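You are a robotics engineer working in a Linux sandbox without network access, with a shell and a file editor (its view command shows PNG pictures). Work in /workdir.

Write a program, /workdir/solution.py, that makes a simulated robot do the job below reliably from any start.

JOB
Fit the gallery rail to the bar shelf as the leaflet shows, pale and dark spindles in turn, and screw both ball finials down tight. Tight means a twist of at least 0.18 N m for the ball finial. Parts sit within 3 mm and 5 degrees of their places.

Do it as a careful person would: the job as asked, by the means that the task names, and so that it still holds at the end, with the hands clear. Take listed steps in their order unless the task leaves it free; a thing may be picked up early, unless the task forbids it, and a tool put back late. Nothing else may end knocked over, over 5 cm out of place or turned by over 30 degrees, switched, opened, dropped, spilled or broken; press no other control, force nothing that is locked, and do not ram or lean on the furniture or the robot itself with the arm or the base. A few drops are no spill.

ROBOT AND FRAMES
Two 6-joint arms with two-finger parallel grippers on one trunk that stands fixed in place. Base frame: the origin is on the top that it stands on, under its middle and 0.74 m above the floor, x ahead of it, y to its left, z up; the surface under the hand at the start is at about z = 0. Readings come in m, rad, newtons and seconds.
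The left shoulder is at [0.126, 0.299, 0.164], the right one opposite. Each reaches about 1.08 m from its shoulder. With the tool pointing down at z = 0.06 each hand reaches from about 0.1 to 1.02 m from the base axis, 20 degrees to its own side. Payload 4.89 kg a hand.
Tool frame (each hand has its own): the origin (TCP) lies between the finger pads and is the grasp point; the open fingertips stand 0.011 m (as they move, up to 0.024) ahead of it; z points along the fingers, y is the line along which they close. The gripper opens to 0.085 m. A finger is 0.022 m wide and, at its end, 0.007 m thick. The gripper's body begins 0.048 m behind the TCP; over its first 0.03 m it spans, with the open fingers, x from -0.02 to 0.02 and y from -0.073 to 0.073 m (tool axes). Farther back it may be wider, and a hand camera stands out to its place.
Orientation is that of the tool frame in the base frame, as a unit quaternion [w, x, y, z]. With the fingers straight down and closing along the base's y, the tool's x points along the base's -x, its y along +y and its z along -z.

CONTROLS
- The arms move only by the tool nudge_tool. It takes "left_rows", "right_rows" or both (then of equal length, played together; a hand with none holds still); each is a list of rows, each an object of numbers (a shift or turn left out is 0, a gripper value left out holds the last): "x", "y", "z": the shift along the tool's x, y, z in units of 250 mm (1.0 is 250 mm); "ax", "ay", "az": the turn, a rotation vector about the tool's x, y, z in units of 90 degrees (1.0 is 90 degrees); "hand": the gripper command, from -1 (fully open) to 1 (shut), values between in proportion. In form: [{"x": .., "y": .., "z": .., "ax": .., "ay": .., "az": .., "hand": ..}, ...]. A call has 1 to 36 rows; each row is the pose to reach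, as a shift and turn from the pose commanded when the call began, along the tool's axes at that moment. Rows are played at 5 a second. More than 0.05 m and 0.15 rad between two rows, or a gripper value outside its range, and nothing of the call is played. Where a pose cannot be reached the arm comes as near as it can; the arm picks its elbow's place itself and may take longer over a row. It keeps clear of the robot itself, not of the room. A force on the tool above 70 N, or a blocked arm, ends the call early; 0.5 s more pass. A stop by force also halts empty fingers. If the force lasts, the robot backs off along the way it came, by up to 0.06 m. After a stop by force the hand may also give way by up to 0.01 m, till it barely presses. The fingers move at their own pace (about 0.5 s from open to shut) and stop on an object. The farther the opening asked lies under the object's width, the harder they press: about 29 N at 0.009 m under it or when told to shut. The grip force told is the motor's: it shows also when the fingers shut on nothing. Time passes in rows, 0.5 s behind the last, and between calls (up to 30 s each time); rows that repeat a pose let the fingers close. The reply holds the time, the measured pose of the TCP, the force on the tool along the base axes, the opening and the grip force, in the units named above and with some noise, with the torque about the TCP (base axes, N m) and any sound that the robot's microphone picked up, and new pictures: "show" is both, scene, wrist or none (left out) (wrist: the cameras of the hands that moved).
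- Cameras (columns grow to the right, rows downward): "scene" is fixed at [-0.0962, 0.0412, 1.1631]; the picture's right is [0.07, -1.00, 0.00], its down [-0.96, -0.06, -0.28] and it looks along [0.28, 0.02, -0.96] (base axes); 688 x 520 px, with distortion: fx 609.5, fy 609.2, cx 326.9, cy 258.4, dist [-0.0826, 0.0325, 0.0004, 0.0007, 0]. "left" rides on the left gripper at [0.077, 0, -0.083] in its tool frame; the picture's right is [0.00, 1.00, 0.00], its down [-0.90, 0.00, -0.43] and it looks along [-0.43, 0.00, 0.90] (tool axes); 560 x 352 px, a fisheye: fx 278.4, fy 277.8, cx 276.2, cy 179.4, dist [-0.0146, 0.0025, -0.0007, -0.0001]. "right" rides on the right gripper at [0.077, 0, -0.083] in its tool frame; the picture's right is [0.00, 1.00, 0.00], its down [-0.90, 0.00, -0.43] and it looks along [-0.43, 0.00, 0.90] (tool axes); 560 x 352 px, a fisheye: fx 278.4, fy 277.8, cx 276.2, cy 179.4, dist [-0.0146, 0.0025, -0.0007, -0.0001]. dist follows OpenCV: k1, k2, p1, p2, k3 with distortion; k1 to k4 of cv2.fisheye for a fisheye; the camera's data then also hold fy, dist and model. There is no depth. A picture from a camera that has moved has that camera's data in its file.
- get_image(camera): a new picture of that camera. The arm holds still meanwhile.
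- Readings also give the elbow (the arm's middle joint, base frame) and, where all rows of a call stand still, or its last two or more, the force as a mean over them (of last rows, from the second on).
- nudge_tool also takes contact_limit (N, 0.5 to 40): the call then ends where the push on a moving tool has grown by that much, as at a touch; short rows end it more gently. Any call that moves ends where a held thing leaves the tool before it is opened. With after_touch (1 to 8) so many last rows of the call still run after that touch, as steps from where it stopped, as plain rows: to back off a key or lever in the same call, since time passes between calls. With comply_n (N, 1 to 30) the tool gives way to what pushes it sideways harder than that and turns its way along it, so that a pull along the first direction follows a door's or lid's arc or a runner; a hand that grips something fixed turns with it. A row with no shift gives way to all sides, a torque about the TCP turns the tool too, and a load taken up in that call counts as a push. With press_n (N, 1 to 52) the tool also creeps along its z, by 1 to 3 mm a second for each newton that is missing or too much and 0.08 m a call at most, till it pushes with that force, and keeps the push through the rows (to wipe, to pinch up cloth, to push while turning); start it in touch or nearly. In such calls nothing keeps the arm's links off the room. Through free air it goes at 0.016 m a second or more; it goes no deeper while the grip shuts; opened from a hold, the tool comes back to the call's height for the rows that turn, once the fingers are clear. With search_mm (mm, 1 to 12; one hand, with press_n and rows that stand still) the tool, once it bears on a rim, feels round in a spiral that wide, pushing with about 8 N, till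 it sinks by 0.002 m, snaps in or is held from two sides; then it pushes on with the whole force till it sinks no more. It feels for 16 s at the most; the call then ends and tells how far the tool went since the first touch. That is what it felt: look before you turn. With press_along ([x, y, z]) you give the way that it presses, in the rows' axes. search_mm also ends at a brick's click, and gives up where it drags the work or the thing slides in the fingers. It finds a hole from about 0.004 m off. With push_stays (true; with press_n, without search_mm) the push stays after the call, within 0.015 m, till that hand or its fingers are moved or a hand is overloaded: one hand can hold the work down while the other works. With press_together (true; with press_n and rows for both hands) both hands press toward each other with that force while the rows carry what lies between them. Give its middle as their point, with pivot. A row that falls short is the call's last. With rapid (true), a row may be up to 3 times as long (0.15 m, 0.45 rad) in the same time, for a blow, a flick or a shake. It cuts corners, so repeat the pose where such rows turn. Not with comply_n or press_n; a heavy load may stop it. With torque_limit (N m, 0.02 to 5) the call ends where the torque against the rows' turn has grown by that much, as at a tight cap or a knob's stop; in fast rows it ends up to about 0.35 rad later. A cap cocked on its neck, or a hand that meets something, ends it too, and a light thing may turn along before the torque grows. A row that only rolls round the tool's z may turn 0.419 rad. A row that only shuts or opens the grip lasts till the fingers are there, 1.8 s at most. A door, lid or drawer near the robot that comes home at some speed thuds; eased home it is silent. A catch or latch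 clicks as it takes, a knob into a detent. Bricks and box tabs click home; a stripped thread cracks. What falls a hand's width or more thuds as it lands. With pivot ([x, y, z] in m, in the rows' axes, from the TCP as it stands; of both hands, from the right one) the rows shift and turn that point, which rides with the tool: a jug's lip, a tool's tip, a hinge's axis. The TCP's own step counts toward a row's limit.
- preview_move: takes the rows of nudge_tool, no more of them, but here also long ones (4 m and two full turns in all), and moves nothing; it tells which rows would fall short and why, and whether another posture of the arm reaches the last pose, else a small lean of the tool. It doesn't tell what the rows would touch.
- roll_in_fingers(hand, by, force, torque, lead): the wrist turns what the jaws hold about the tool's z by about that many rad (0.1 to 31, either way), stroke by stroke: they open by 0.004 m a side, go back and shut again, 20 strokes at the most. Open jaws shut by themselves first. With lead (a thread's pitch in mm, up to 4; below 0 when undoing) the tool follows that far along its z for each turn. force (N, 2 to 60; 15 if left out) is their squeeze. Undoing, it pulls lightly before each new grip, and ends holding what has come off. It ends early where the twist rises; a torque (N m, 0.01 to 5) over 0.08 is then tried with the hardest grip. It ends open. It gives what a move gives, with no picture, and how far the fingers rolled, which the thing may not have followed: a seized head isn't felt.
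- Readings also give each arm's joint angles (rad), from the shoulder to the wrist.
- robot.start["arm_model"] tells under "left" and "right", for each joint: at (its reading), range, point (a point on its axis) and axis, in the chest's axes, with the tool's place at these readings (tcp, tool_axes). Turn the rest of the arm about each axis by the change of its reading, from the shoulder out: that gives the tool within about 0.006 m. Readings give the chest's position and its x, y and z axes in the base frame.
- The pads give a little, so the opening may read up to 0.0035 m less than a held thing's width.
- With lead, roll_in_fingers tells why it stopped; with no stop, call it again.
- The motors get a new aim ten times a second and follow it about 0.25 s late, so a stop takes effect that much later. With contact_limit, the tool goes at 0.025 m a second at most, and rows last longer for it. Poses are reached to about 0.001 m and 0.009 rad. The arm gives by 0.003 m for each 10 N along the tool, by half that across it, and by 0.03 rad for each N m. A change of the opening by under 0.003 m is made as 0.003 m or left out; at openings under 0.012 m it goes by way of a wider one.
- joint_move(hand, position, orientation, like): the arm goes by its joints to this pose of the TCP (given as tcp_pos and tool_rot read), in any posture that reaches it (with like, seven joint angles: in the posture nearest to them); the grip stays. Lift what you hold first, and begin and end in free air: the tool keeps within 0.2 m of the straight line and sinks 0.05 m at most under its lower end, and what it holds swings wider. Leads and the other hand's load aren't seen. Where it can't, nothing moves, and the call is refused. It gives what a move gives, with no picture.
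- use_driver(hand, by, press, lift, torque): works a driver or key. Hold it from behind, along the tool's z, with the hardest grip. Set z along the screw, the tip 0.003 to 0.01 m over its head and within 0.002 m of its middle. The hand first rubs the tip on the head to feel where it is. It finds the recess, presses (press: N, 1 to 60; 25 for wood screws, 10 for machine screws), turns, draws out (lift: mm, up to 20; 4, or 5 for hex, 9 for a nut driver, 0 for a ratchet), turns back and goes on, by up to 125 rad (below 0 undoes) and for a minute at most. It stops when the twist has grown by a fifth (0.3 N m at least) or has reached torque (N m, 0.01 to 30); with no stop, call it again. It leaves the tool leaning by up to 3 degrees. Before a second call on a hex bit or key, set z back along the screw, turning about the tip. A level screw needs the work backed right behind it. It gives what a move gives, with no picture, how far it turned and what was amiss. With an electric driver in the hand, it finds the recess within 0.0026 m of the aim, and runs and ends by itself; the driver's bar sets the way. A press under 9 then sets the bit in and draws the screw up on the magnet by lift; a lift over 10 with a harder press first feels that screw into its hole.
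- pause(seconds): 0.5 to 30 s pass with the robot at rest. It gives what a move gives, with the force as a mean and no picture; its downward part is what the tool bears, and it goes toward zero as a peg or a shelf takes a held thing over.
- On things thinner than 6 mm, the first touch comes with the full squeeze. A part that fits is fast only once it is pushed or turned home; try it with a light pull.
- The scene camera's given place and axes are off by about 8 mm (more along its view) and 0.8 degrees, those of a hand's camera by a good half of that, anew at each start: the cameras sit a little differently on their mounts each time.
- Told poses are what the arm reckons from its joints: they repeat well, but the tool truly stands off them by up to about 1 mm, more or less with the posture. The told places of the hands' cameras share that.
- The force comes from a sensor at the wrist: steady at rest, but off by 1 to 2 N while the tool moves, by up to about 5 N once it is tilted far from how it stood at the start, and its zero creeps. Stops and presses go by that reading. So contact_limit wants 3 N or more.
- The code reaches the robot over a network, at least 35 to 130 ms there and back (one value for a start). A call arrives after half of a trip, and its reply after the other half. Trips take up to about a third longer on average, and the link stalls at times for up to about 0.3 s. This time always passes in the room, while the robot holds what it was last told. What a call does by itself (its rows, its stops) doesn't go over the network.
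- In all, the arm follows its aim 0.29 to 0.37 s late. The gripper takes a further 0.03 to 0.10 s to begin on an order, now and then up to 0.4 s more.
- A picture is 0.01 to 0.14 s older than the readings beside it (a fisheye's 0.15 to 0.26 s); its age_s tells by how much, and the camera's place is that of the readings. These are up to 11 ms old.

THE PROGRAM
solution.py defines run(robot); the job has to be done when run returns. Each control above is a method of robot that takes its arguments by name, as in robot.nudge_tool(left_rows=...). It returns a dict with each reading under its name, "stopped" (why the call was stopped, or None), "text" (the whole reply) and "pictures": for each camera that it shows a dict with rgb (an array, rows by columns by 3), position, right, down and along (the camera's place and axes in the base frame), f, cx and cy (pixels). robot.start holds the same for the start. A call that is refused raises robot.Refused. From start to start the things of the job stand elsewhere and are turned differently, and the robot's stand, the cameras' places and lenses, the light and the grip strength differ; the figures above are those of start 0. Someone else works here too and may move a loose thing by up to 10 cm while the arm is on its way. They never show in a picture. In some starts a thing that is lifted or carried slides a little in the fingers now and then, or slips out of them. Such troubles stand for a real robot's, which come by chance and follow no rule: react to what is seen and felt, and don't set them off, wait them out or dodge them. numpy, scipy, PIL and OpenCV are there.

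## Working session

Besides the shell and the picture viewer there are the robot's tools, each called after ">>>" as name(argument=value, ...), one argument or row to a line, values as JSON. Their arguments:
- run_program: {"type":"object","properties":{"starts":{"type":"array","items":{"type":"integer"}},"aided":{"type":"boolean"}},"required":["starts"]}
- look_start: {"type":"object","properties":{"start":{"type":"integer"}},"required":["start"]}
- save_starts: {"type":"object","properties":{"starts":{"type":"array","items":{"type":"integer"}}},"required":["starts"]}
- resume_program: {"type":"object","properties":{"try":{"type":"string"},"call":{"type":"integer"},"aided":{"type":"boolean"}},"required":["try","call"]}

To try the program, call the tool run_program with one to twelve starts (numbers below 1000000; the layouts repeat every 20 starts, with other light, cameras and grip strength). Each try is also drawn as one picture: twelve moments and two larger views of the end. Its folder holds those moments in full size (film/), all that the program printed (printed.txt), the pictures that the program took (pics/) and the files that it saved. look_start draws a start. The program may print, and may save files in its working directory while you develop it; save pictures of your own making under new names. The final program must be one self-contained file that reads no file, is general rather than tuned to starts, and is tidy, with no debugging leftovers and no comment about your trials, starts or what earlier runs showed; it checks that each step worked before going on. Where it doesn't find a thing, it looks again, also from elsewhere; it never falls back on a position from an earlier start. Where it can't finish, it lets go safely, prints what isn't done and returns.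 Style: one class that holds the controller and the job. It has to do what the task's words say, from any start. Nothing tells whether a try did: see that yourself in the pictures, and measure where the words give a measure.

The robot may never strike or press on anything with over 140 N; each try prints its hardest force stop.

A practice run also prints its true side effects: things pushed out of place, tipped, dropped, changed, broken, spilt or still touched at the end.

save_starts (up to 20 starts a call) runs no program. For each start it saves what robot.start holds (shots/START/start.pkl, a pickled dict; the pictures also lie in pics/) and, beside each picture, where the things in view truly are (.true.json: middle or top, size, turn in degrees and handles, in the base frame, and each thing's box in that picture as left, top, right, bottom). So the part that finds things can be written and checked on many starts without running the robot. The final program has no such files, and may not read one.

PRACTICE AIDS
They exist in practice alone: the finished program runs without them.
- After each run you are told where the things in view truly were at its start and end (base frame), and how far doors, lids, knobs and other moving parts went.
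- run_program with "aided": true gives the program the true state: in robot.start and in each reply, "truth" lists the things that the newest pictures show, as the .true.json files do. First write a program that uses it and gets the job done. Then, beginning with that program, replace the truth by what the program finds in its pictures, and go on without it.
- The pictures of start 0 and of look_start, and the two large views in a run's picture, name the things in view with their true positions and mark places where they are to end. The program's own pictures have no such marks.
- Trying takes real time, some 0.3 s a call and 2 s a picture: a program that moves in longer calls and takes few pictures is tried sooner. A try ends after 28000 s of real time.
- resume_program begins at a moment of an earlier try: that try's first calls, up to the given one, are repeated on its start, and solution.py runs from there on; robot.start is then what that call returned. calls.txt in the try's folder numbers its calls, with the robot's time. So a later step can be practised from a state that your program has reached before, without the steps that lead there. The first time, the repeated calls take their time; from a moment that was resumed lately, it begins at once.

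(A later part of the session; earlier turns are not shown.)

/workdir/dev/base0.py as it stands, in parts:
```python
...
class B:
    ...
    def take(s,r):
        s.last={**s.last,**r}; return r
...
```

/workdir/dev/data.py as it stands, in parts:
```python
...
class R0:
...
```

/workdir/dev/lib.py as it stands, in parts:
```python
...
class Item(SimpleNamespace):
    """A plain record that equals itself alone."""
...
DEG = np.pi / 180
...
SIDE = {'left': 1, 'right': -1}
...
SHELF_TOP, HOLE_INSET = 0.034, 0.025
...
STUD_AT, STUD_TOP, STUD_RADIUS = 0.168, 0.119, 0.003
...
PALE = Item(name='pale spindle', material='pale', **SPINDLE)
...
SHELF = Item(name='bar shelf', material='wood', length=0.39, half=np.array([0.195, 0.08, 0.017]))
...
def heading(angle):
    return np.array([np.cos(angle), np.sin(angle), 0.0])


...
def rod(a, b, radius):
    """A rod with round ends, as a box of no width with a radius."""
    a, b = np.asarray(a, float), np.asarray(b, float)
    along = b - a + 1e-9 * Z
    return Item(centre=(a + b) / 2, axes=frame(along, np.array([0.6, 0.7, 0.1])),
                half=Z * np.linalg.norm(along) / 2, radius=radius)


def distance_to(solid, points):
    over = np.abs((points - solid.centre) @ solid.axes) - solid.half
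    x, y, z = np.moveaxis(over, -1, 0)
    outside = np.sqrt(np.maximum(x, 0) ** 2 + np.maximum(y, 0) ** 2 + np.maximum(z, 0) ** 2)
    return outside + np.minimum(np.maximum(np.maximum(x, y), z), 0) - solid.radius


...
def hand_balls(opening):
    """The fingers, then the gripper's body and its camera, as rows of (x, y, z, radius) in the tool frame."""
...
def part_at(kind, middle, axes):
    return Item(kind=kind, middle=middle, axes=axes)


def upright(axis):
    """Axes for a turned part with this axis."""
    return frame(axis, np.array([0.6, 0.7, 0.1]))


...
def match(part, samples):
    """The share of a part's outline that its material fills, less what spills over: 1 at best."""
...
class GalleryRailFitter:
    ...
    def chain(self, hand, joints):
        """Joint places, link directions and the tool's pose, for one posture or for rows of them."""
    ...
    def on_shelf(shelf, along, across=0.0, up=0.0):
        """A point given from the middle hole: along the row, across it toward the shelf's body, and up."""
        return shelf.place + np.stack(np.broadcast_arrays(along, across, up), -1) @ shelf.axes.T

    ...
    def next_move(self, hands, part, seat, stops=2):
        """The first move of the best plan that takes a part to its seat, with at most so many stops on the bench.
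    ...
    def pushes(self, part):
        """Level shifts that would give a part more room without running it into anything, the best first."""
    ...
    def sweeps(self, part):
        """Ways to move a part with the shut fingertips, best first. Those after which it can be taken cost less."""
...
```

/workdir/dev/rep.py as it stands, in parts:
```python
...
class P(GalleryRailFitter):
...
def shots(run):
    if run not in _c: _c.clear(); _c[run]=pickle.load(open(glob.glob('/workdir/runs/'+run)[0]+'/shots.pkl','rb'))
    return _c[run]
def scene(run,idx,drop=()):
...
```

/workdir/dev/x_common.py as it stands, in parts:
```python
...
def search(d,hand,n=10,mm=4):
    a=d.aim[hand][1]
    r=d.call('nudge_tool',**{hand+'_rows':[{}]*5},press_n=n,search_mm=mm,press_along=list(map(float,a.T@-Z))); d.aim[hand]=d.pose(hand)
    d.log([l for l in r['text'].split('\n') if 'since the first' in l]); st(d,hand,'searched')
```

```bash
cd /workdir && sed -n '110,128p' runs/026_start25/allcalls.txt | cut -c1-215; ls -d runs/02[7-9]* runs/03[0-3]*; sed -n '58,70p' runs/025_start24/allcalls.txt | cut -c1-200
```

```text
110 317.1 nudge_tool right 12 {'contact_limit': 5} [203.7 452.   77. ] [-1.2 -0.4  0.7] [  4. -20.  -3.] 0.0325 [ 65.1  58.7  44.8 105.5  65.  -84.7] None []
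111 318.2 nudge_tool right 1 {} [203.7 452.   77.2] [-1.3 -0.8  1.7] [  7. -24.  -6.] 0.0148 [ 65.1  58.7  44.9 105.5  65.1 -84.7] None []
112 319.9 nudge_tool right 5 {} [203.6 451.9 137.2] [-1.3 -0.1 -0.2] [  3. -16.  -4.] 0.0148 [ 65.2  56.6  40.   98.5  65.1 -84.7] None []
113 326.8 nudge_tool right 31 {} [134.6 139.7 130.7] [ 0.4 -1.3 -0.4] [16.  8. -8.] 0.0148 [  65.1   25.7   87.8   89.8   82.  -161.7] None []
114 326.8 get_image right 0 {} [134.6 139.7 130.7] [ 0.4 -1.3 -0.4] [16.  8. -8.] 0.0148 [  65.1   25.7   87.8   89.8   82.  -161.7] None []
115 328.1 nudge_tool right 3 {} [146.7 139.5 122.8] [ 0.2 -1.3 -0.1] [18.  4. -8.] 0.0148 [  64.2   26.5   87.9   90.6   82.4 -162.6] None []
116 331.6 nudge_tool right 15 {'contact_limit': 3} [146.5 139.6 100.1] [ 0.4 -1.   0.8] [20.  5. -8.] 0.0148 [  64.2   27.8   89.5   93.5   82.4 -162.6] stopped in row 14 (right hand): the force on the tool changed 
117 332.8 nudge_tool right 3 {} [134.9 140.8 103.1] [ 0.3 -0.7 -0.4] [ 8.  7. -4.] 0.0148 [  65.1   27.4   89.6   93.4   82.  -161.7] None []
118 333.9 nudge_tool right 2 {} [134.3 139.8 103.1] [ 0.4 -0.7  0.1] [13.  6. -7.] 0.0145 [  65.2   27.3   89.8   93.5   82.  -161.7] None []
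119 335.8 nudge_tool right 6 {} [134.4 140.3 100.7] [-0.5 -1.4  7.5] [-7.  9. -4.] 0.0145 [  65.2   27.6   89.8   93.6   82.  -161.7] None []
120 337.6 nudge_tool right 6 {} [135.8 140.5 100.5] [-1.1 -2.3  5.9] [14.  7. -9.] 0.0145 [  65.1   27.7   89.7   93.6   82.  -161.8] None []
121 339.5 nudge_tool right 6 {} [135.  139.9 100.6] [-0.9 -1.7  7.7] [-1.  2. -4.] 0.0145 [  65.1   27.6   89.8   93.6   82.  -161.7] None []
122 341.4 nudge_tool right 6 {} [136.3 141.7  98.7] [-1.  -0.7  0.7] [20. -5. -3.] 0.0145 [  65.1   27.8   89.7   93.9   82.  -161.8] None []
123 342.6 nudge_tool right 3 {} [136.2 141.9  97.8] [-0.9 -1.2 -0.2] [20. -5. -3.] 0.0145 [  65.1   27.9   89.7   94.    82.  -161.8] None []
124 345.3 nudge_tool right 10 {'contact_limit': 5} [136.  141.9  91. ] [-0.7 -1.3  0.3] [18. -5. -6.] 0.0145 [  65.1   28.4   90.1   94.9   82.  -161.8] stopped in row 10 (right hand): the force on the tool changed 
125 346.4 nudge_tool right 1 {} [136.  141.9  91. ] [-0.3 -1.6 -0.5] [19.  0. -7.] 0.0244 [  65.1   28.4   90.1   94.9   82.  -161.8] None []
126 348.0 nudge_tool right 5 {} [137.1 141.7 141. ] [ 0.2 -1.3  0. ] [ 17.   3. -10.] 0.0244 [  65.    25.5   86.5   88.3   82.1 -161.8] None []
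127 351.7 nudge_tool right 15 {} [139.5 120.7 172.7] [-0.9  0.   0.1] [  1. -12.  -1.] 0.0853 [  59.8    8.3  108.8  116.4   73.4 -121.3] None ['heard: thud']
128 351.7 get_image right 0 {} [139.5 120.7 172.7] [-0.9  0.   0.1] [  1. -12.  -1.] 0.0853 [  59.8    8.3  108.8  116.4   73.4 -121.3] None []
runs/027_start25
runs/028_start25
runs/029_start25
runs/030_start25
runs/031_start25
runs/032_start16
runs/033_start16
58 159.7 nudge_tool right 3 {} [110.  -30.9 124.8] [-0.7  0.   0.2] [ -3. -11.   0.] 0.0145 [  56.2   -6.6  129.5  115.9   80.2 -124.5] None ['head pan, tilt: [0.323, 1.201]']
59 160.9 nudge_tool right 2 {} [110.3 -32.  124.8] [-1.1  0.  -0.1] [ -1. -15.  -1.] 0.0145 [  56.1   -6.7  129.6  115.9   80.3 -124.6] None ['head pan, tilt: [0.323, 1.201]']
60 162.0 nudge_tool right 2 {} [109.8 -31.1 124.7] [-0.6 -0.1 -0.1] [  3. -10.  -1.] 0.0145 [  56.2   -6.6  129.5  115.9   80.2 -124.4] None ['head pan, tilt: [0.323, 1.201]']
61 165.5 nudge_tool right 15 {'contact_limit': 3} [110.  -30.8 102. ] [-0.2 -0.4  0.6] [ 9. -6.  0.] 0.0145 [  56.2   -4.3  131.5  120.3   80.2 -124.4] stopped in row 14 (right hand): the force on the
62 166.8 nudge_tool right 3 {} [ 98.1 -30.5 105.2] [ 0.5 -0.5  0.3] [ 8.  4. -3.] 0.0145 [  57.7   -4.9  131.6  119.9   80.1 -122.9] None ['head pan, tilt: [0.323, 1.201]']
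63 168.8 nudge_tool right 6 {} [ 98.1 -30.3  99.1] [-0.4  1.   0.5] [  5. -16.   1.] 0.0145 [  57.7   -4.3  132.1  121.3   80.  -122.9] None ['head pan, tilt: [0.323, 1.201]']
64 171.0 nudge_tool right 7 {'contact_limit': 8} [ 98.4 -30.   92.3] [-0.8 -1.5  6.9] [ 8. -4.  0.] 0.0145 [  57.7   -3.5  132.6  122.5   80.  -122.9] None ['head pan, tilt: [0.323, 1.201]']
65 172.6 nudge_tool right 1 {} [ 98.5 -28.9  93.1] [0.3 4.4 1.7] [-14.  -5.   0.] 0.0244 [  57.8   -3.3  132.3  122.2   80.1 -122.7] None ['head pan, tilt: [0.323, 1.201]']
66 174.3 nudge_tool right 5 {} [ 98.4 -30.5 140. ] [-0.7 -0.4 -0.4] [ 7. -8. -4.] 0.0253 [  57.7   -8.4  128.4  113.4   80.1 -122.9] None ['head pan, tilt: [0.323, 1.201]']
67 176.7 nudge_tool right 8 {} [116.    5.9 177.1] [-0.9 -0.8  0.7] [ 13. -16.  -1.] 0.0849 [  60.9    4.5  107.9   90.7   84.3 -118.1] None ['head pan, tilt: [0.323, 1.201]']
68 176.7 get_image right 0 {} [116.    5.9 177.1] [-0.9 -0.8  0.7] [ 13. -16.  -1.] 0.0849 [  60.9    4.5  107.9   90.7   84.3 -118.1] None []
69 182.8 nudge_tool right 25 {} [188.4 347.5 110.4] [-0.9  0.8 -2. ] [ 7. -2. -3.] 0.0849 [  60.7   37.    88.6  143.3   57.7 -145.1] None ['head pan, tilt: [0.323, 1.201]']
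70 182.8 get_image right 0 {} [188.4 347.5 110.4] [-0.9  0.8 -2. ] [ 7. -2. -3.] 0.0849 [  60.7   37.    88.6  143.3   57.7 -145.1] None []
```

```bash
cd /workdir && python - <<'E'
import glob,re,numpy as np,collections
def parse(l):
    m=re.search(r'\} \[([^\]]*)\] \[([^\]]*)\] \[([^\]]*)\] ([0-9.]+)',l)
    return m and (np.array(m[1].split(),float),np.array(m[2].split(),float),np.array(m[3].split(),float),float(m[4]))
C=collections.Counter()
for d in sorted(glob.glob('runs/02[3-6]_*')+glob.glob('runs/034_*')+glob.glob('runs/03[789]_*')):
    L=[l for l in open(d+'/allcalls.txt')]
    M=[(int(re.match(r'\[(\d+)',l)[1]),int(re.search(r'lean (-?\d+)',l)[1])) for l in open(d+'/log.txt') if re.search(r'move \w+ lean',l)]
    for a,b,c in zip(L,L[1:],L[2:]):
        A,B,Cc=parse(a),parse(b),parse(c)
        if A and B and Cc and "'contact_limit'" in a and 0.009<A[3]<0.019 and 0.022<B[3]<0.029 and A[0][2]>75 and 'nudge_tool' in b:
            n=int(a.split()[0]); lean=[l for k,l in M if k<n][-1]; C[lean]+=1
            if np.linalg.norm(B[0]-A[0])>0.35 or np.linalg.norm((B[1]-Cc[1])[:2])>2.5 or abs(B[3]-Cc[3])>0.0004:
                print(d[5:],n,lean,A[1],B[1],np.round(B[0]-A[0],1),A[3],B[3],Cc[3])
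print(C)
E
for d in runs/02[3-6]_* runs/034_* runs/03[789]_*; do grep -H "seat .*spindle" $d/log.txt | awk '$(NF-1)<0.1' | head -2; done | cut -c1-110; for r in 027 028 029 030 031; do echo == $r; head -c 700 runs/${r}_*/printed.txt; ls runs/${r}_*/pics | wc -l; done
```

```text
023_start0 154 -25 [-0.9 -0.1  7.2] [-0.2  0.7  1.5] [ 0.   0.  -0.1] 0.0148 0.024 0.0244
023_start0 210 -12 [-0.5 -0.2  2.9] [ 0.3  1.1 -0.6] [ 0.1 -0.2 -2.1] 0.0144 0.0248 0.0252
023_start1 225 -12 [ 0.6 -0.4  4.5] [0.7 0.7 0. ] [0. 0. 0.] 0.0144 0.0248 0.0252
023_start3 87 -12 [-0.2 -0.9  3.3] [ 0.3 -0.9  0.1] [-0.1  0.  -1.3] 0.0143 0.0239 0.0239
023_start3 215 -12 [-1.  -0.5  4.5] [-0.9  0.6  0.6] [-0.5 -0.2 -2.4] 0.0143 0.0239 0.0245
023_start4 62 -12 [ 0.  -0.2  7.8] [0.4 5.7 2.4] [0.6 1.3 0.8] 0.0144 0.0227 0.0243
023_start5 79 -12 [-1.   0.1 -0.9] [-0.5  0.2 -0.8] [-1.4 -0.7  0.1] 0.0145 0.0241 0.0244
023_start5 318 -35 [-2.1 -0.3  2.9] [-1.5  0.2 -0.4] [ 0.2  0.2 -1.7] 0.0145 0.0249 0.0249
023_start7 91 -12 [-0.6 -1.3  5.6] [0.4 0.  1.2] [-0.8 -0.4 -2. ] 0.0145 0.0244 0.0244
023_start7 255 -12 [-0.5 -0.9  3.8] [0.  0.2 0.1] [ 0.3 -0.2 -2.1] 0.0145 0.0244 0.0244
024_start14 90 -12 [-0.8 -0.5  3.6] [-0.8 -0.2  0. ] [ 0.1 -0.1 -2. ] 0.0144 0.024 0.024
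024_start15 111 -12 [ 0.3 -1.1  6.1] [0.9 0.  0.8] [ 0.   0.  -0.1] 0.0144 0.0248 0.0252
024_start16 64 0 [-0.6 -1.2  5.9] [-0.1  0.4  0.5] [ 0.   0.  -0.1] 0.0144 0.0248 0.0252
024_start16 142 -25 [ 1.4 -1.6  5.5] [ 1.4 -0.3  0.7] [0. 0. 0.] 0.0144 0.024 0.0244
024_start16 172 0 [ 0.  -0.9  5.4] [ 0.1 -0.1  0.1] [ 0.   0.  -0.1] 0.0144 0.0248 0.0252
024_start16 224 -12 [ 0.3 -0.9  3.4] [ 0.3 -0.6  0.1] [ 0.2  0.2 -2.2] 0.0144 0.0248 0.0252
024_start17 133 -12 [-0.7 -0.3  3. ] [-0.2  0.2  0.1] [ 0.2 -0.1 -2.2] 0.0143 0.0244 0.0244
024_start18 185 0 [-0.4 -1.   2.8] [-0.3 -0.5  0.2] [-0.1  0.2 -1.3] 0.0143 0.0249 0.0249
024_start19 117 -12 [ 0.  -0.6  6.8] [0.6 0.4 0.9] [ 0.  -0.1  0. ] 0.0145 0.0248 0.0252
024_start19 163 0 [-0.6 -0.6  4.7] [-0.1  0.1  0.5] [-0.1  0.  -0.1] 0.0145 0.0248 0.0252
024_start8 130 -12 [ 0.  -0.5  3.9] [0.5 0.  0.8] [-0.1  0.2 -1.8] 0.0144 0.0252 0.0252
024_start8 160 0 [1.5 0.3 2.8] [-0.4 -0.1 -0.2] [-0.1  0.2 -2.3] 0.0144 0.0248 0.0248
024_start9 170 0 [ 0.2 -1.1  4. ] [ 0.3 -0.3  0.1] [-0.2 -0.1 -2. ] 0.0143 0.0249 0.0249
025_start11 148 -25 [-2.  -0.3  4.5] [-1.4  0.2  0.6] [ 0.1  0.  -2. ] 0.0148 0.0249 0.0249
025_start21 62 -12 [-1.  -0.5  3.1] [-1.1 -0.6  0.7] [ 0.  -0.2 -1.8] 0.0144 0.0252 0.0252
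025_start21 137 -12 [ 0.4 -0.9  4.1] [ 0.6 -0.3 -0.1] [-0.1  0.  -0.1] 0.0144 0.0248 0.0252
025_start23 68 -12 [-0.9  0.4  0.6] [-0.5  0.2 -0.2] [ 0.3 -1.2  0.2] 0.0144 0.024 0.024
025_start23 91 -12 [-0.5  0.   4.4] [-0.2  0.2  0.8] [ 0.1 -0.1 -2.1] 0.0144 0.0252 0.0252
025_start24 64 -12 [-0.8 -1.5  6.9] [0.3 4.4 1.7] [0.1 1.1 0.8] 0.0145 0.0244 0.0253
025_start24 89 -12 [-0.7 -0.9  4.3] [-0.1 -0.4  0.8] [ 0.3  0.  -2. ] 0.0145 0.0248 0.0248
025_start24 140 -25 [-0.6  0.2  2.2] [-0.3  0.5 -0.5] [ 0.  -0.2 -2.1] 0.0145 0.0244 0.0244
025_start25 141 -25 [-1.1 -0.1  2.1] [-0.2 -0.4  1. ] [ 1.  -0.8  0.1] 0.0148 0.0244 0.0244
025_start27 138 -25 [-0.7  0.1  4. ] [-0.1  1.   1.4] [ 0.   0.  -2.3] 0.0148 0.0248 0.0248
025_start27 219 -12 [-0.5  0.5  4.2] [ 0.2  0.8 -0.2] [ 0.   0.  -0.1] 0.0144 0.0248 0.0252
025_start53 215 -12 [-0.6 -0.6  4.7] [ 0.1 -0.4  0.5] [-0.1  0.3 -2. ] 0.0144 0.0251 0.0251
026_start15 143 -25 [ 1.1 -1.   2.9] [ 1.4 -0.4  0. ] [-0.3  0.  -1.1] 0.0144 0.0248 0.0248
026_start15 218 -12 [ 0.6 -0.8  2.9] [ 0.4 -0.3  0.5] [-0.3  0.2 -1.9] 0.0144 0.0248 0.0248
026_start16 92 -12 [-0.8 -0.4  4. ] [-0.5  0.6 -0.2] [ 0.1 -0.1 -1.9] 0.0144 0.024 0.024
026_start16 118 -25 [0.5 3.2 3.1] [-0.2  0.4  0.5] [-0.1 -0.3 -1.3] 0.0144 0.024 0.024
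026_start16 210 -12 [0.2 0.6 1. ] [0.2 0.4 0.3] [ 0.   0.  -0.1] 0.0144 0.0248 0.0252
026_start2 67 -25 [0.5 0.  0.6] [ 0.5  0.  -0.1] [-0.9 -0.3 -0.1] 0.0145 0.024 0.024
026_start2 93 -12 [0.4 0.2 0.5] [0.2 0.1 0.2] [-0.8 -0.2  0.1] 0.0145 0.024 0.024
026_start2 223 -12 [ 0.  -1.   0.1] [-0.2 -0.3  0.1] [-0.2  0.8  0.1] 0.0145 0.0248 0.0248
026_start26 220 -12 [ 0.7  0.4 -0.6] [ 0.3  0.6 -0.7] [-0.9  0.5 -0.1] 0.0145 0.0248 0.0248
034_start501 217 -55 [-0.5 -1.7  2.9] [-0.4 -0.7 -1.1] [ 0.1 -0.1 -1.6] 0.0148 0.0244 0.0244
034_start504 91 -12 [-0.4 -0.5  3.1] [0.7 4.5 3.2] [0.8 1.4 0.1] 0.0144 0.0245 0.0248
034_start505 228 -25 [-0.1 -0.2 -0.2] [-0.3 -0.9 -0.6] [-1.2 -0.4  0. ] 0.0145 0.0244 0.0244
034_start506 70 -12 [-1.  -0.6  3.8] [-0.3 -0.1 -0.1] [ 0.  0. -2.] 0.0143 0.0248 0.0248
034_start506 95 0 [-0.5 -0.1  3.4] [-0.5 -0.3  0.3] [ 0.3 -0.1 -2.3] 0.0143 0.0248 0.0248
034_start506 199 0 [-0.2 -0.8  2.4] [-0.2 -0.3 -0.6] [ 0.1 -0.2 -0.9] 0.0143 0.0248 0.0248
034_start507 73 -12 [-0.2  1.3  0.1] [-0.4  1.2  0.2] [-0.5 -1.1  0.2] 0.0144 0.0242 0.0242
034_start507 123 -25 [1.1 1.4 1.7] [ 0.8  2.1 -0.8] [-0.1 -0.1 -1.4] 0.0144 0.0246 0.0246
034_start510 72 -12 [ 0.3 -0.4  4.5] [-0.6 -0.7  0.6] [-0.2  0.2 -1.1] 0.0143 0.0241 0.0241
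034_start510 97 -12 [-1.4  0.   0.8] [-1.1  0.6  0.3] [ 0.   0.  -0.1] 0.0143 0.0241 0.0245
034_start511 92 -12 [-0.8  0.   4.2] [-0.2  0.4  0.5] [ 0.2  0.1 -1.8] 0.0144 0.0248 0.0248
034_start513 189 0 [-0.4 -0.5  3.2] [0.8 0.1 0.3] [-0.1  0.2 -1. ] 0.0143 0.0239 0.0239
034_start519 70 -25 [ 1.5 -0.9  1.3] [ 1.7 -1.2  0.2] [-0.8 -1.3 -0.1] 0.0145 0.0244 0.0244
034_start522 198 0 [-0.3  0.6  1.1] [-0.5  0.1  0.4] [-1.   0.3 -0.1] 0.0145 0.0248 0.0248
034_start536 98 -12 [1.1 1.8 0.3] [1.  0.7 0. ] [-0.2 -1.  -0.2] 0.0145 0.0239 0.0244
034_start536 148 -25 [-0.6 -1.1  3.7] [-0.1 -0.4  0.4] [ 0.2  0.1 -2. ] 0.0145 0.0244 0.0244
034_start536 203 -12 [ 0.1 -0.1  0.4] [-0.3 -0.2 -0.5] [0. 0. 0.] 0.0145 0.0248 0.0253
037_start511 229 -55 [ 2.3 -1.1  4. ] [ 1.5 -0.4  1.3] [-0.1  0.  -2.1] 0.0148 0.0244 0.0244
037_start511 395 -55 [ 1.2 -1.3  4.2] [ 1.5 -0.6  1.2] [-0.2 -0.1 -1.1] 0.0148 0.0244 0.0244
038_start507 71 -12 [-0.5  0.4  3.1] [-0.3  0.7  0.3] [ 0.3  0.1 -1.3] 0.0144 0.0242 0.0242
038_start507 150 -25 [ 1.1 -1.2  2.9] [ 1.3 -0.4  0.3] [ 0.   0.1 -1.8] 0.0144 0.0242 0.0246
038_start507 175 -12 [0.  0.1 3.4] [0.5 1.1 0. ] [ 0.  0. -1.] 0.0144 0.0242 0.0242
038_start536 94 -12 [0.9 0.3 0.7] [1.  0.1 0. ] [ 0.   0.  -0.1] 0.0145 0.0248 0.0253
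038_start536 119 -25 [1.1 1.1 1.1] [1.  0.9 0.3] [ 0.  -0.1  0. ] 0.0145 0.0239 0.0244
038_start604 70 -12 [0.  0.7 1.8] [1.6 4.2 2.2] [0.3 1.  0.8] 0.0144 0.0232 0.0239
038_start609 115 -25 [-1.  -1.   3.8] [-0.8 -0.4 -0.4] [-0.2  0.3 -2.1] 0.0143 0.0239 0.0239
038_start609 221 -25 [-1.7 -1.   4.1] [-1.8  0.4  0.8] [ 0.2  0.  -1.3] 0.0143 0.0239 0.0239
038_start614 94 -12 [-0.6  0.3  3.3] [-0.3  0.8  0.8] [ 0.  -0.1 -1.2] 0.0143 0.0249 0.0249
038_start617 96 0 [ 0.6 -0.2  2.8] [0.4 0.4 0.7] [ 0.1  0.1 -1.9] 0.0145 0.0244 0.0244
039_start617 123 -12 [0.2 0.1 2.1] [ 0.4  1.  -0.5] [ 0.  -0.1 -1. ] 0.0145 0.0244 0.0244
Counter({-12: 255, 0: 115, -25: 94, -55: 19, 12: 12, 25: 2, -35: 1, 55: 1})
runs/023_start0/log.txt:[280 602 #75]   seat pale spindle -0.126 0.0 0
runs/023_start0/log.txt:[286 612 #78]   seat dark spindle -0.084 -0.0 0
runs/023_start1/log.txt:[251 547 #66]   seat pale spindle -0.126 0.0 0
runs/023_start1/log.txt:[257 558 #69]   seat dark spindle -0.084 0.0 0
runs/023_start2/log.txt:[111 236 #36]   seat pale spindle -0.042 0.01 0
runs/023_start3/log.txt:[248 539 #69]   seat pale spindle -0.126 0.0 0
runs/023_start3/log.txt:[254 548 #72]   seat dark spindle -0.084 -0.0 0
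runs/023_start4/log.txt:[253 568 #72]   seat pale spindle -0.126 0.0 0
runs/023_start4/log.txt:[259 582 #75]   seat dark spindle -0.084 -0.0 0
runs/023_start5/log.txt:[377 804 #105]   seat pale spindle -0.126 0.0 0
runs/023_start5/log.txt:[383 813 #108]   seat dark spindle -0.084 0.0 0
runs/023_start6/log.txt:[247 520 #69]   seat pale spindle -0.126 0.0 0
runs/023_start6/log.txt:[253 528 #72]   seat dark spindle -0.084 0.0 0
runs/023_start7/log.txt:[283 600 #85]   seat pale spindle 0.126 0.0 0
runs/023_start7/log.txt:[289 610 #88]   seat dark spindle 0.084 0.02 0
runs/024_start0/log.txt:[235 491 #69]   seat pale spindle -0.126 0.0 0
runs/024_start0/log.txt:[241 500 #72]   seat dark spindle -0.084 -0.0 0
runs/024_start11/log.txt:[746 1598 #281]   seat pale spindle -0.126 0.0 0
runs/024_start11/log.txt:[752 1612 #284]   seat dark spindle -0.084 -0.0 0
runs/024_start12/log.txt:[242 528 #66]   seat pale spindle -0.126 0.0 0
runs/024_start12/log.txt:[248 537 #69]   seat dark spindle -0.084 0.0 0
runs/024_start14/log.txt:[279 601 #71]   seat pale spindle -0.126 -0.01 0
runs/024_start14/log.txt:[285 609 #74]   seat dark spindle -0.084 0.0 0
runs/024_start15/log.txt:[255 548 #73]   seat pale spindle -0.126 0.0 0
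runs/024_start15/log.txt:[261 556 #76]   seat dark spindle -0.084 0.0 0
runs/024_start16/log.txt:[146 306 #42]   seat pale spindle 0.126 -0.0 0
runs/024_start16/log.txt:[251 544 #69]   seat pale spindle -0.126 0.0 0
runs/024_start17/log.txt:[177 371 #53]   seat dark spindle -0.0 0.0 0
runs/024_start17/log.txt:[286 620 #84]   seat pale spindle -0.126 0.0 0
runs/024_start18/log.txt:[246 512 #69]   seat pale spindle -0.126 0.0 0
runs/024_start18/log.txt:[252 523 #72]   seat dark spindle -0.084 0.0 0
runs/024_start19/log.txt:[236 504 #66]   seat pale spindle -0.126 0.0 0
runs/024_start19/log.txt:[242 514 #69]   seat dark spindle -0.084 0.0 0
runs/024_start2/log.txt:[277 586 #81]   seat pale spindle -0.126 0.0 0
runs/024_start2/log.txt:[283 596 #84]   seat dark spindle -0.084 0.0 0
runs/024_start8/log.txt:[134 291 #42]   seat pale spindle 0.126 0.0 0
runs/024_start8/log.txt:[233 495 #69]   seat pale spindle -0.126 0.0 0
runs/024_start9/log.txt:[190 402 #53]   seat dark spindle -0.0 0.0 0
runs/024_start9/log.txt:[296 622 #83]   seat pale spindle -0.126 0.0 0
runs/025_start11/log.txt:[282 768 #78]   seat pale spindle -0.126 0.0 0
runs/025_start11/log.txt:[288 780 #81]   seat dark spindle -0.084 -0.0 0
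runs/025_start14/log.txt:[213 532 #53]   seat pale spindle -0.042 -0.05 0
runs/025_start14/log.txt:[372 904 #97]   seat dark spindle -0.084 0.0 0
runs/025_start17/log.txt:[82 202 #29]   seat pale spindle 0.042 0.0 0
runs/025_start17/log.txt:[184 454 #53]   seat pale spindle -0.126 0.0 0
runs/025_start2/log.txt:[60 147 #23]   seat pale spindle 0.126 0.01 0
runs/025_start2/log.txt:[278 676 #77]   seat pale spindle -0.126 0.0 0
runs/025_start21/log.txt:[239 589 #66]   seat pale spindle -0.126 0.0 0
runs/025_start21/log.txt:[245 601 #69]   seat dark spindle -0.084 0.0 0
runs/025_start23/log.txt:[257 657 #69]   seat pale spindle -0.126 0.0 0
runs/025_start23/log.txt:[263 670 #72]   seat dark spindle -0.084 -0.0 0
runs/025_start24/log.txt:[268 707 #69]   seat pale spindle -0.126 0.0 0
runs/025_start24/log.txt:[274 724 #72]   seat dark spindle -0.084 0.0 0
runs/025_start25/log.txt:[221 552 #59]   seat dark spindle -0.084 0.0 0
runs/025_start26/log.txt:[245 635 #69]   seat pale spindle -0.126 0.0 0
runs/025_start26/log.txt:[251 647 #72]   seat dark spindle -0.084 0.0 0
runs/025_start27/log.txt:[275 729 #66]   seat pale spindle 0.126 0.0 0
runs/025_start27/log.txt:[281 748 #69]   seat dark spindle 0.084 -0.03 0
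runs/025_start30/log.txt:[246 638 #69]   seat pale spindle -0.126 0.0 0
runs/025_start30/log.txt:[252 650 #72]   seat dark spindle -0.084 -0.0 0
runs/025_start53/log.txt:[247 587 #69]   seat pale spindle -0.126 0.0 0
runs/025_start53/log.txt:[253 599 #72]   seat dark spindle -0.084 0.0 0
runs/026_start0/log.txt:[272 745 #72]   seat pale spindle -0.126 0.0 0
runs/026_start0/log.txt:[278 757 #75]   seat dark spindle -0.084 -0.0 0
runs/026_start12/log.txt:[244 666 #66]   seat pale spindle -0.126 0.0 0
runs/026_start12/log.txt:[250 679 #69]   seat dark spindle -0.084 0.0 0
runs/026_start14/log.txt:[269 718 #69]   seat pale spindle -0.126 0.0 0
runs/026_start14/log.txt:[275 734 #72]   seat dark spindle -0.084 -0.0 0
runs/026_start15/log.txt:[262 711 #70]   seat pale spindle -0.126 0.0 0
runs/026_start15/log.txt:[268 721 #73]   seat dark spindle -0.084 0.0 0
runs/026_start16/log.txt:[232 654 #62]   seat dark spindle -0.084 0.0 0
runs/026_start16/log.txt:[462 1178 #95]   seat pale spindle -0.126 0.0 0
runs/026_start17/log.txt:[254 670 #66]   seat pale spindle -0.126 0.0 0
runs/026_start17/log.txt:[260 684 #69]   seat dark spindle -0.084 0.0 0
runs/026_start18/log.txt:[249 659 #66]   seat pale spindle -0.126 0.0 0
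runs/026_start18/log.txt:[255 670 #69]   seat dark spindle -0.084 0.0 0
runs/026_start2/log.txt:[252 664 #66]   seat pale spindle -0.126 0.0 0
runs/026_start2/log.txt:[258 674 #69]   seat dark spindle -0.084 -0.0 0
runs/026_start25/log.txt:[128 352 #36]   seat pale spindle -0.042 0.0 0
runs/026_start26/log.txt:[252 707 #69]   seat pale spindle -0.126 0.0 0
runs/026_start26/log.txt:[258 719 #72]   seat dark spindle -0.084 0.0 0
runs/026_start8/log.txt:[151 400 #42]   seat pale spindle 0.126 -0.0 0
runs/026_start8/log.txt:[266 674 #75]   seat pale spindle -0.126 0.0 0
runs/026_start9/log.txt:[260 740 #69]   seat pale spindle -0.126 0.0 0
runs/026_start9/log.txt:[267 759 #72]   seat dark spindle -0.084 0.0 0
runs/034_start501/log.txt:[322 865 #76]   seat pale spindle -0.126 0.0 0
runs/034_start501/log.txt:[328 877 #79]   seat dark spindle -0.084 0.0 0
runs/034_start503/log.txt:[267 776 #72]   seat pale spindle -0.126 0.0 0
runs/034_start503/log.txt:[273 790 #75]   seat dark spindle -0.084 -0.0 0
runs/034_start504/log.txt:[292 781 #74]   seat pale spindle -0.126 0.0 0
runs/034_start504/log.txt:[299 808 #77]   seat dark spindle -0.084 -0.0 0
runs/034_start505/log.txt:[278 756 #73]   seat pale spindle -0.126 0.0 0
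runs/034_start505/log.txt:[285 778 #76]   seat dark spindle -0.084 -0.0 0
runs/034_start506/log.txt:[255 716 #66]   seat pale spindle -0.126 0.0 0
runs/034_start506/log.txt:[261 726 #69]   seat dark spindle -0.084 0.0 0
runs/034_start507/log.txt:[265 727 #68]   seat pale spindle 0.126 0.0 0
runs/034_start507/log.txt:[272 747 #71]   seat dark spindle 0.084 0.02 0
runs/034_start510/log.txt:[261 689 #66]   seat pale spindle -0.126 0.0 0
runs/034_start510/log.txt:[268 708 #69]   seat dark spindle -0.084 -0.0 0
runs/034_start511/log.txt:[197 567 #53]   seat dark spindle -0.0 0.0 0
runs/034_start513/log.txt:[211 576 #59]   seat dark spindle -0.084 0.0 0
runs/034_start513/log.txt:[289 767 #81]   seat pale spindle -0.126 0.0 0
runs/034_start519/log.txt:[247 658 #66]   seat pale spindle -0.126 0.0 0
runs/034_start519/log.txt:[253 670 #69]   seat dark spindle -0.084 0.0 0
runs/034_start522/log.txt:[252 673 #66]   seat pale spindle -0.126 0.0 0
runs/034_start522/log.txt:[258 686 #69]   seat dark spindle -0.084 0.0 0
runs/034_start536/log.txt:[256 716 #69]   seat pale spindle -0.126 0.0 0
runs/034_start536/log.txt:[262 728 #72]   seat dark spindle -0.084 0.01 0
runs/037_start511/log.txt:[114 323 #35]   seat pale spindle -0.042 0.0 0
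runs/037_start511/log.txt:[309 817 #75]   seat dark spindle -0.084 0.0 0
runs/037_start602/log.txt:[245 639 #66]   seat pale spindle -0.126 0.0 0
runs/037_start602/log.txt:[251 650 #69]   seat dark spindle -0.084 0.0 0
runs/038_start503/log.txt:[303 825 #71]   seat pale spindle -0.126 0.0 0
runs/038_start503/log.txt:[309 839 #74]   seat dark spindle -0.084 -0.0 0
runs/038_start505/log.txt:[268 734 #70]   seat pale spindle -0.126 0.0 0
runs/038_start505/log.txt:[275 752 #73]   seat dark spindle -0.084 -0.0 0
runs/038_start507/log.txt:[281 749 #64]   seat dark spindle 0.084 0.0 0
runs/038_start507/log.txt:[343 892 #82]   seat pale spindle 0.126 0.0 0
runs/038_start519/log.txt:[252 647 #69]   seat pale spindle -0.126 0.0 0
runs/038_start519/log.txt:[258 658 #72]   seat dark spindle -0.084 0.0 0
runs/038_start536/log.txt:[261 720 #72]   seat pale spindle -0.126 0.0 0
runs/038_start536/log.txt:[267 732 #75]   seat dark spindle -0.084 0.03 0
runs/038_start600/log.txt:[143 421 #40]   seat pale spindle -0.042 -0.03 0
runs/038_start600/log.txt:[334 933 #85]   seat pale spindle -0.126 0.0 0
runs/038_start601/log.txt:[244 667 #66]   seat pale spindle -0.126 0.0 0
runs/038_start601/log.txt:[250 679 #69]   seat dark spindle -0.084 0.0 0
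runs/038_start604/log.txt:[260 710 #69]   seat pale spindle -0.126 0.0 0
runs/038_start604/log.txt:[266 726 #72]   seat dark spindle -0.084 -0.0 0
runs/038_start609/log.txt:[250 689 #66]   seat pale spindle -0.126 0.0 0
runs/038_start609/log.txt:[256 703 #69]   seat dark spindle -0.084 0.0 0
runs/038_start612/log.txt:[252 664 #66]   seat pale spindle -0.126 0.0 0
runs/038_start612/log.txt:[258 677 #69]   seat dark spindle -0.084 0.0 0
runs/038_start614/log.txt:[258 679 #69]   seat pale spindle -0.126 0.0 0
runs/038_start614/log.txt:[265 698 #72]   seat dark spindle -0.084 -0.0 0
runs/038_start617/log.txt:[252 663 #66]   seat pale spindle -0.126 0.0 0
runs/038_start617/log.txt:[258 674 #69]   seat dark spindle -0.084 0.0 0
runs/039_start17/log.txt:[246 674 #66]   seat pale spindle -0.126 0.0 0
runs/039_start17/log.txt:[252 687 #69]   seat dark spindle -0.084 0.0 0
runs/039_start617/log.txt:[245 647 #66]   seat pale spindle -0.126 0.0 0
runs/039_start617/log.txt:[251 660 #69]   seat dark spindle -0.084 0.0 0
== 027
Traceback (most recent call last):
  File "solution.py", line 10, in run
    r = show('held')
  File "solution.py", line 8, in show
    print(tag, round(r['time_s'],1), r['right_tcp_pos'], r['right_gripper_width'], [(t['centre'], t.get('tilt')) for t in r['truth'] if t['name'].startswith('pale') and abs(t['centre'][1]-.14)<.06 or t['centre'][2]<0])
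                     ~^^^^^^^^^^
KeyError: 'time_s'
0
== 028
held [([0.135, 0.141, 0.066], 2)]
open [([0.135, 0.14, 0.066], 0)]
up [([0.135, 0.14, 0.066], 0)]
later [([0.135, 0.14, 0.066], 0)]
0
== 029
time_s: 351.7
left_tcp_pos: [0.0303, 0.2021, 0.7195]
left_tool_rot: [-0.001, 0.502, 0.865, 0.0]
left_contact_force: [0.6, 0.1, 0.5]
left_mean force: [0.61, 0.11, 0.33]
left_moment: [-0.01, 0.07, 0.0]
left_gripper_width: 0.0853
left_gripper_force: 0.0
left_joint angles: [1.049, -0.096, 0.0, 0.393, 0.295, 1.569, -0.002]
left_elbow: [0.0338, 0.4519, 0.587]
right_tcp_pos: [0.1394, 0.1207, 0.1728]
right_tool_rot: [-0.068, 0.99, 0.009, -0.127]
right_contact_force: [-0.9, 0.0, 0.1]
right_mean force: [-0.61, -0.14, -0.04]
right_moment: [0.01, -0.12, -0.01]
right_gripper_width: 0.0853
right_gripper_force: 0.1
right_joint angles: [1.044, 0.145, 0.0, 1.899, 2.032, 1.281, -2.117]
right_elbow: [0.085, -00
== 030
time_s: 348.0
left_tcp_pos: [0.0303, 0.2021, 0.7195]
left_tool_rot: [-0.001, 0.502, 0.865, 0.0]
left_contact_force: [0.6, 0.0, 0.4]
left_moment: [0.01, 0.07, 0.01]
left_gripper_width: 0.0853
left_gripper_force: 0.1
left_joint angles: [1.049, -0.096, 0.0, 0.393, 0.295, 1.569, -0.002]
left_elbow: [0.0341, 0.4521, 0.587]
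right_tcp_pos: [0.1368, 0.1416, 0.141]
right_tool_rot: [0.085, 0.902, 0.375, -0.198]
right_contact_force: [0.2, -1.3, 0.0]
right_moment: [0.17, 0.03, -0.1]
right_gripper_width: 0.0244
right_gripper_force: 0.0
right_joint angles: [1.134, 0.445, 0.0, 1.51, 1.541, 1.433, -2.824]
right_elbow: [0.1309, -0.2511, 0.548]
right joints allow a turn about the tool's z of: [5.76, -0.175]
c0
== 031
n0 ([0.065, 0.106, 0.05], 73)
n1 ([0.024, 0.086, 0.021], 86)
n2 ([0.001, 0.092, 0.009], 93)
n3 ([-0.027, 0.096, 0.009], 92)
n4 ([-0.054, 0.096, 0.009], 92)
n5 ([-0.074, 0.095, 0.009], 92)
n6 ([-0.094, 0.091, 0.009], 92)
n7 ([-0.113, 0.087, 0.009], 92)
later ([-0.282, -0.031, -0.731], 92)
0ls: cannot access 'runs/027_*/pics': No such file or directory
ls: cannot access 'runs/028_*/pics': No such file or directory
ls: cannot access 'runs/029_*/pics': No such file or directory
ls: cannot access 'runs/030_*/pics': No such file or directory
ls: cannot access 'runs/031_*/pics': No such file or directory
```

```bash
cd /workdir/dev; cat t14.py | head -40; cat > t21.py <<'E'
from rep import *
import time
def setup(filled,pos=(0.049,0.057),yaw=20):
    f,V=scene('038_start505',[20]); f.hand='right'
    f.shelf=Item(place=np.array([0.133,0.098,f.shelf.place[2]]),axes=f.shelf.axes)
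    for s in f.seats: s.filled=False
    for s in f.seats[:filled]: s.filled=s.done=True
    part=part_at(PALE,np.array([*pos,0.009]),upright(-heading(yaw*DEG))); f.loose.append(part)
    return f,part,f.seats[filled]
if __name__=='__main__':
  for filled in (1,2):
    f,part,seat=setup(filled); t=time.time()
    m=f.next_move(SIDE,part,seat); print(filled,m and m.take.cost,len(f.pushes(part)),[(s.hand,s.shift,round(s.cost,1)) for s in f.sweeps(part)][:3],round(time.time()-t,1))
E
python t21.py
```

```text
# recoverability of parts dropped anywhere against something (kinematic only)
from tp import *
def plan(f,p,seat):
    tr=''; stuck=0
    for it in range(1,8):
        m=f.next_move(SIDE,p,seat)
        if is_good(m): return tr+'take %s %.1f/%.1f'%(m.hand[0],m.take.cost,m.cost)
        o=it%2 and f.in_the_way(p,seat)
        if o:
            g=f.next_move(SIDE,o,None).goal; f.loose.remove(o); f.loose.append(g); tr+='aside %s %s; '%(o.kind.name,np.round(g.middle[:2]*1000)); continue
        for w in f.sweeps(p):
            hand,shift=w.hand,w.shift
            if w.cost<(m.take.cost+.5 if m else 99) and f.route(hand,PARKED,w.way.above) is not None: break
        else: return tr+('POOR %.1f'%m.take.cost if m else 'STUCK')
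        tr+='push %s %s; '%(hand[0],np.round(shift[:2]*1000)); p.middle=p.middle+shift
        if distance_to(solid_of(f.shelf_body()),p.middle*[1,1,0]+.01*Z)>0: p.middle[2]=lowest(p.kind,p.axes)
    return tr+'ENDLESS'
if __name__=='__main__': rng=np.random.default_rng(int(sys.argv[1])); N=int(sys.argv[2])
for n in map(int,sys.argv[3:]) if __name__=='__main__' else ():
    f=world(n); f.hand='right'; all_=sorted(f.loose,key=lambda p:-abs(p.middle[1]))
    for k in range(N):
        step=rng.choice([0,1,2,3,4,5,6,6,7,8,10,11])
        if n==11 and k==0: step=6
        for i,s in enumerate(f.seats): s.filled=i<step
        seat=f.seats[step]; kind=seat.kind
        f.loose=[]
        for K in (PALE,DARK,POST,RAIL,FINIAL):
            f.loose+=[p for p in all_ if p.kind is K][:max(sum(s.kind is K and not s.filled for s in f.seats)-(K is kind),0)]
        src=[p for p in all_ if p.kind is kind][0].middle
        while True:
            c=src+(f.seated(seat).middle-src)*rng.uniform(0,.7)+rng.normal(0,.07,3)*[1,1,0]
            ax=upright(heading(rng.uniform(0,6.28) if rng.random()<.5 else rng.integers(4)*np.pi/2+rng.normal(0,.05))+Z*(.16 if kind is FINIAL else -.04 if kind is not POST else 0))
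            if n==11 and k==0: c=np.array([.3305,.3365,0]); ax=upright(Y-.04*Z)
            d=distance_to(solid_of(f.shelf_body()),c*[1,1,0]+.01*Z); p=part_at(kind,np.append(c[:2],lowest(kind,ax)+(SHELF_TOP if d<0 else 0)),ax); B=balls_of(p)
            S=f.obstacles()+f.mast+list(f.bases.values()); S=[s for s in S if d>=0 or np.abs(s.half-SHELF.half).max()>1e-6]
            room=min((distance_to(s,B[:,:3])-B[:,3]).min() for s in S)
            if d>=0: room=min(room,(cKDTree(f.clutter.data[:,:2]).query(B[:,:2])[0]-B[:,3]).min())
            if 0<room<.01 or (n==11 and k==0): break
        f.loose.append(p); t=time.time()
        print(n,kind.name.split()[-1][:4],step,'on ' if d<0 else 'off',np.round(p.middle[:2]*1000),'yaw %d'%(np.arctan2(ax[1,2],ax[0,2])/DEG),plan(f,p,seat),'%.0fs'%(time.time()-t),flush=True)
1 None 13 [] 5.6
2 None 13 [] 5.8
```

```bash
cd /workdir/dev && cat > t22.py <<'E'
from rep import *
def parse(l):
    m=re.search(r'\} \[([^\]]*)\] \[([^\]]*)\] \[([^\]]*)\] ([0-9.]+) \[([^\]]*)\]',l)
    return m and [np.array(m[i].split(),float) for i in range(1,6)]
out=[]
for d in sorted(glob.glob('../runs/025_start24')+glob.glob('../runs/034_*')+glob.glob('../runs/03[789]_*')):
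    run=d.split('/')[-1]; L=list(open(d+'/allcalls.txt')); D=shots(run); k=0; f=P(R0(D['start']))
    for a,b,c in zip(L,L[1:],L[2:]):
        k+='get_image' in a
        A,B,C=parse(a),parse(b),parse(c)
        if A and B and C and "'contact_limit'" in a and 0.009<A[3]<0.019 and 0.022<B[3]<0.029 and A[0][2]>75 and 'nudge_tool' in b:
            hand=a.split()[3]; n,m,ax=D['shots'][k]['known'][0]
            sh=Item(place=m-ax@[0,SHELF.half[1]-HOLE_INSET,-SHELF.half[2]],axes=ax)
            c_=f.chain(hand,A[4]*DEG); place=A[0]/1000
            tops=[f.on_shelf(sh,s*STUD_AT,0,STUD_TOP-SHELF_TOP-STUD_RADIUS) for s in (-1,1)]; top=min(tops,key=lambda t:np.linalg.norm(t-place))
            Bl=np.vstack(hand_balls(0.0245)); g=distance_to(rod(top*[1,1,0],top,STUD_RADIUS),place+Bl[:,:3]@c_.axes.T)-Bl[:,3]
            if g.min()<0.012: out.append((round(g.min()*1000,1),run,a.split()[0],np.round((top-place)@c_.axes*1000).tolist(),np.round(np.linalg.norm((B[1]-C[1])[:2]),1)))
for o in sorted(out)[:22]: print(*o)
print(len(out)); print(np.round(np.vstack(hand_balls(0.0245))*1000)[[12,13,14,15,34,35,36,37,38,39,40,41]].tolist())
E
python t22.py
```

```text
Traceback (most recent call last):
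  File "/workdir/dev/t22.py", line 7, in <module>
    run=d.split('/')[-1]; L=list(open(d+'/allcalls.txt')); D=shots(run); k=0; f=P(R0(D['start']))
                                                             ~~~~~^^^^^
  File "/workdir/dev/rep.py", line 15, in shots
    if run not in _c: _c.clear(); _c[run]=pickle.load(open(glob.glob('/workdir/runs/'+run)[0]+'/shots.pkl','rb'))
                                                      ~~~~^^^^^^^^^^^^^^^^^^^^^^^^^^^^^^^^^^^^^^^^^^^^^^^^^^^^^^
FileNotFoundError: [Errno 2] No such file or directory: '/workdir/runs/025_start24/shots.pkl'
```

```bash
cd /workdir/dev && sed -i "s#glob.glob('../runs/025_start24')+##" t22.py && python t22.py 2>&1 | tail -26 | cut -c1-400
```

```text
Traceback (most recent call last):
  File "/workdir/dev/t22.py", line 7, in <module>
    run=d.split('/')[-1]; L=list(open(d+'/allcalls.txt')); D=shots(run); k=0; f=P(R0(D['start']))
                                                             ~~~~~^^^^^
  File "/workdir/dev/rep.py", line 15, in shots
    if run not in _c: _c.clear(); _c[run]=pickle.load(open(glob.glob('/workdir/runs/'+run)[0]+'/shots.pkl','rb'))
                                                      ~~~~^^^^^^^^^^^^^^^^^^^^^^^^^^^^^^^^^^^^^^^^^^^^^^^^^^^^^^
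FileNotFoundError: [Errno 2] No such file or directory: '/workdir/runs/034_start501/shots.pkl'
```

```bash
cd /workdir/dev && ls ../runs/*/shots.pkl | cut -d/ -f3 | cut -c1-3 | uniq -c | tr '\n' ' '; sed -i "s#for d in sorted(.*):#for d in sorted(p[:-10] for p in glob.glob('../runs/03[4789]_*/shots.pkl')):#" t22.py && python t22.py 2>&1 | tail -26 | cut -c1-400
```

```text
      1 003       1 004       2 005       2 008       9 009       9 010       1 011       1 012       1 013       1 014       1 015       1 016       1 017      10 018       1 019       8 020       1 035      12 036       2 037      12 038       2 039 3.9 038_start604 70 [-11.0, 42.0, -21.0] 4.4
8.9 037_start602 67 [-27.0, 35.0, -19.0] 0.3
9.8 038_start505 66 [-28.0, 36.0, -19.0] 0.3
11.4 038_start614 68 [-30.0, 34.0, -18.0] 0.3
11.5 038_start609 221 [66.0, -3.0, -57.0] 0.4
5
[[-5.0, 21.0, -4.0, 8.0], [-5.0, 21.0, -16.0, 8.0], [5.0, 21.0, -4.0, 8.0], [5.0, 21.0, -16.0, 8.0], [-7.0, 23.0, -24.0, 12.0], [7.0, 23.0, -24.0, 12.0], [-7.0, 37.0, -41.0, 12.0], [7.0, 37.0, -41.0, 12.0], [-7.0, 51.0, -58.0, 12.0], [7.0, 51.0, -58.0, 12.0], [0.0, 42.0, -75.0, 22.0], [0.0, 15.0, -68.0, 21.0]]
```

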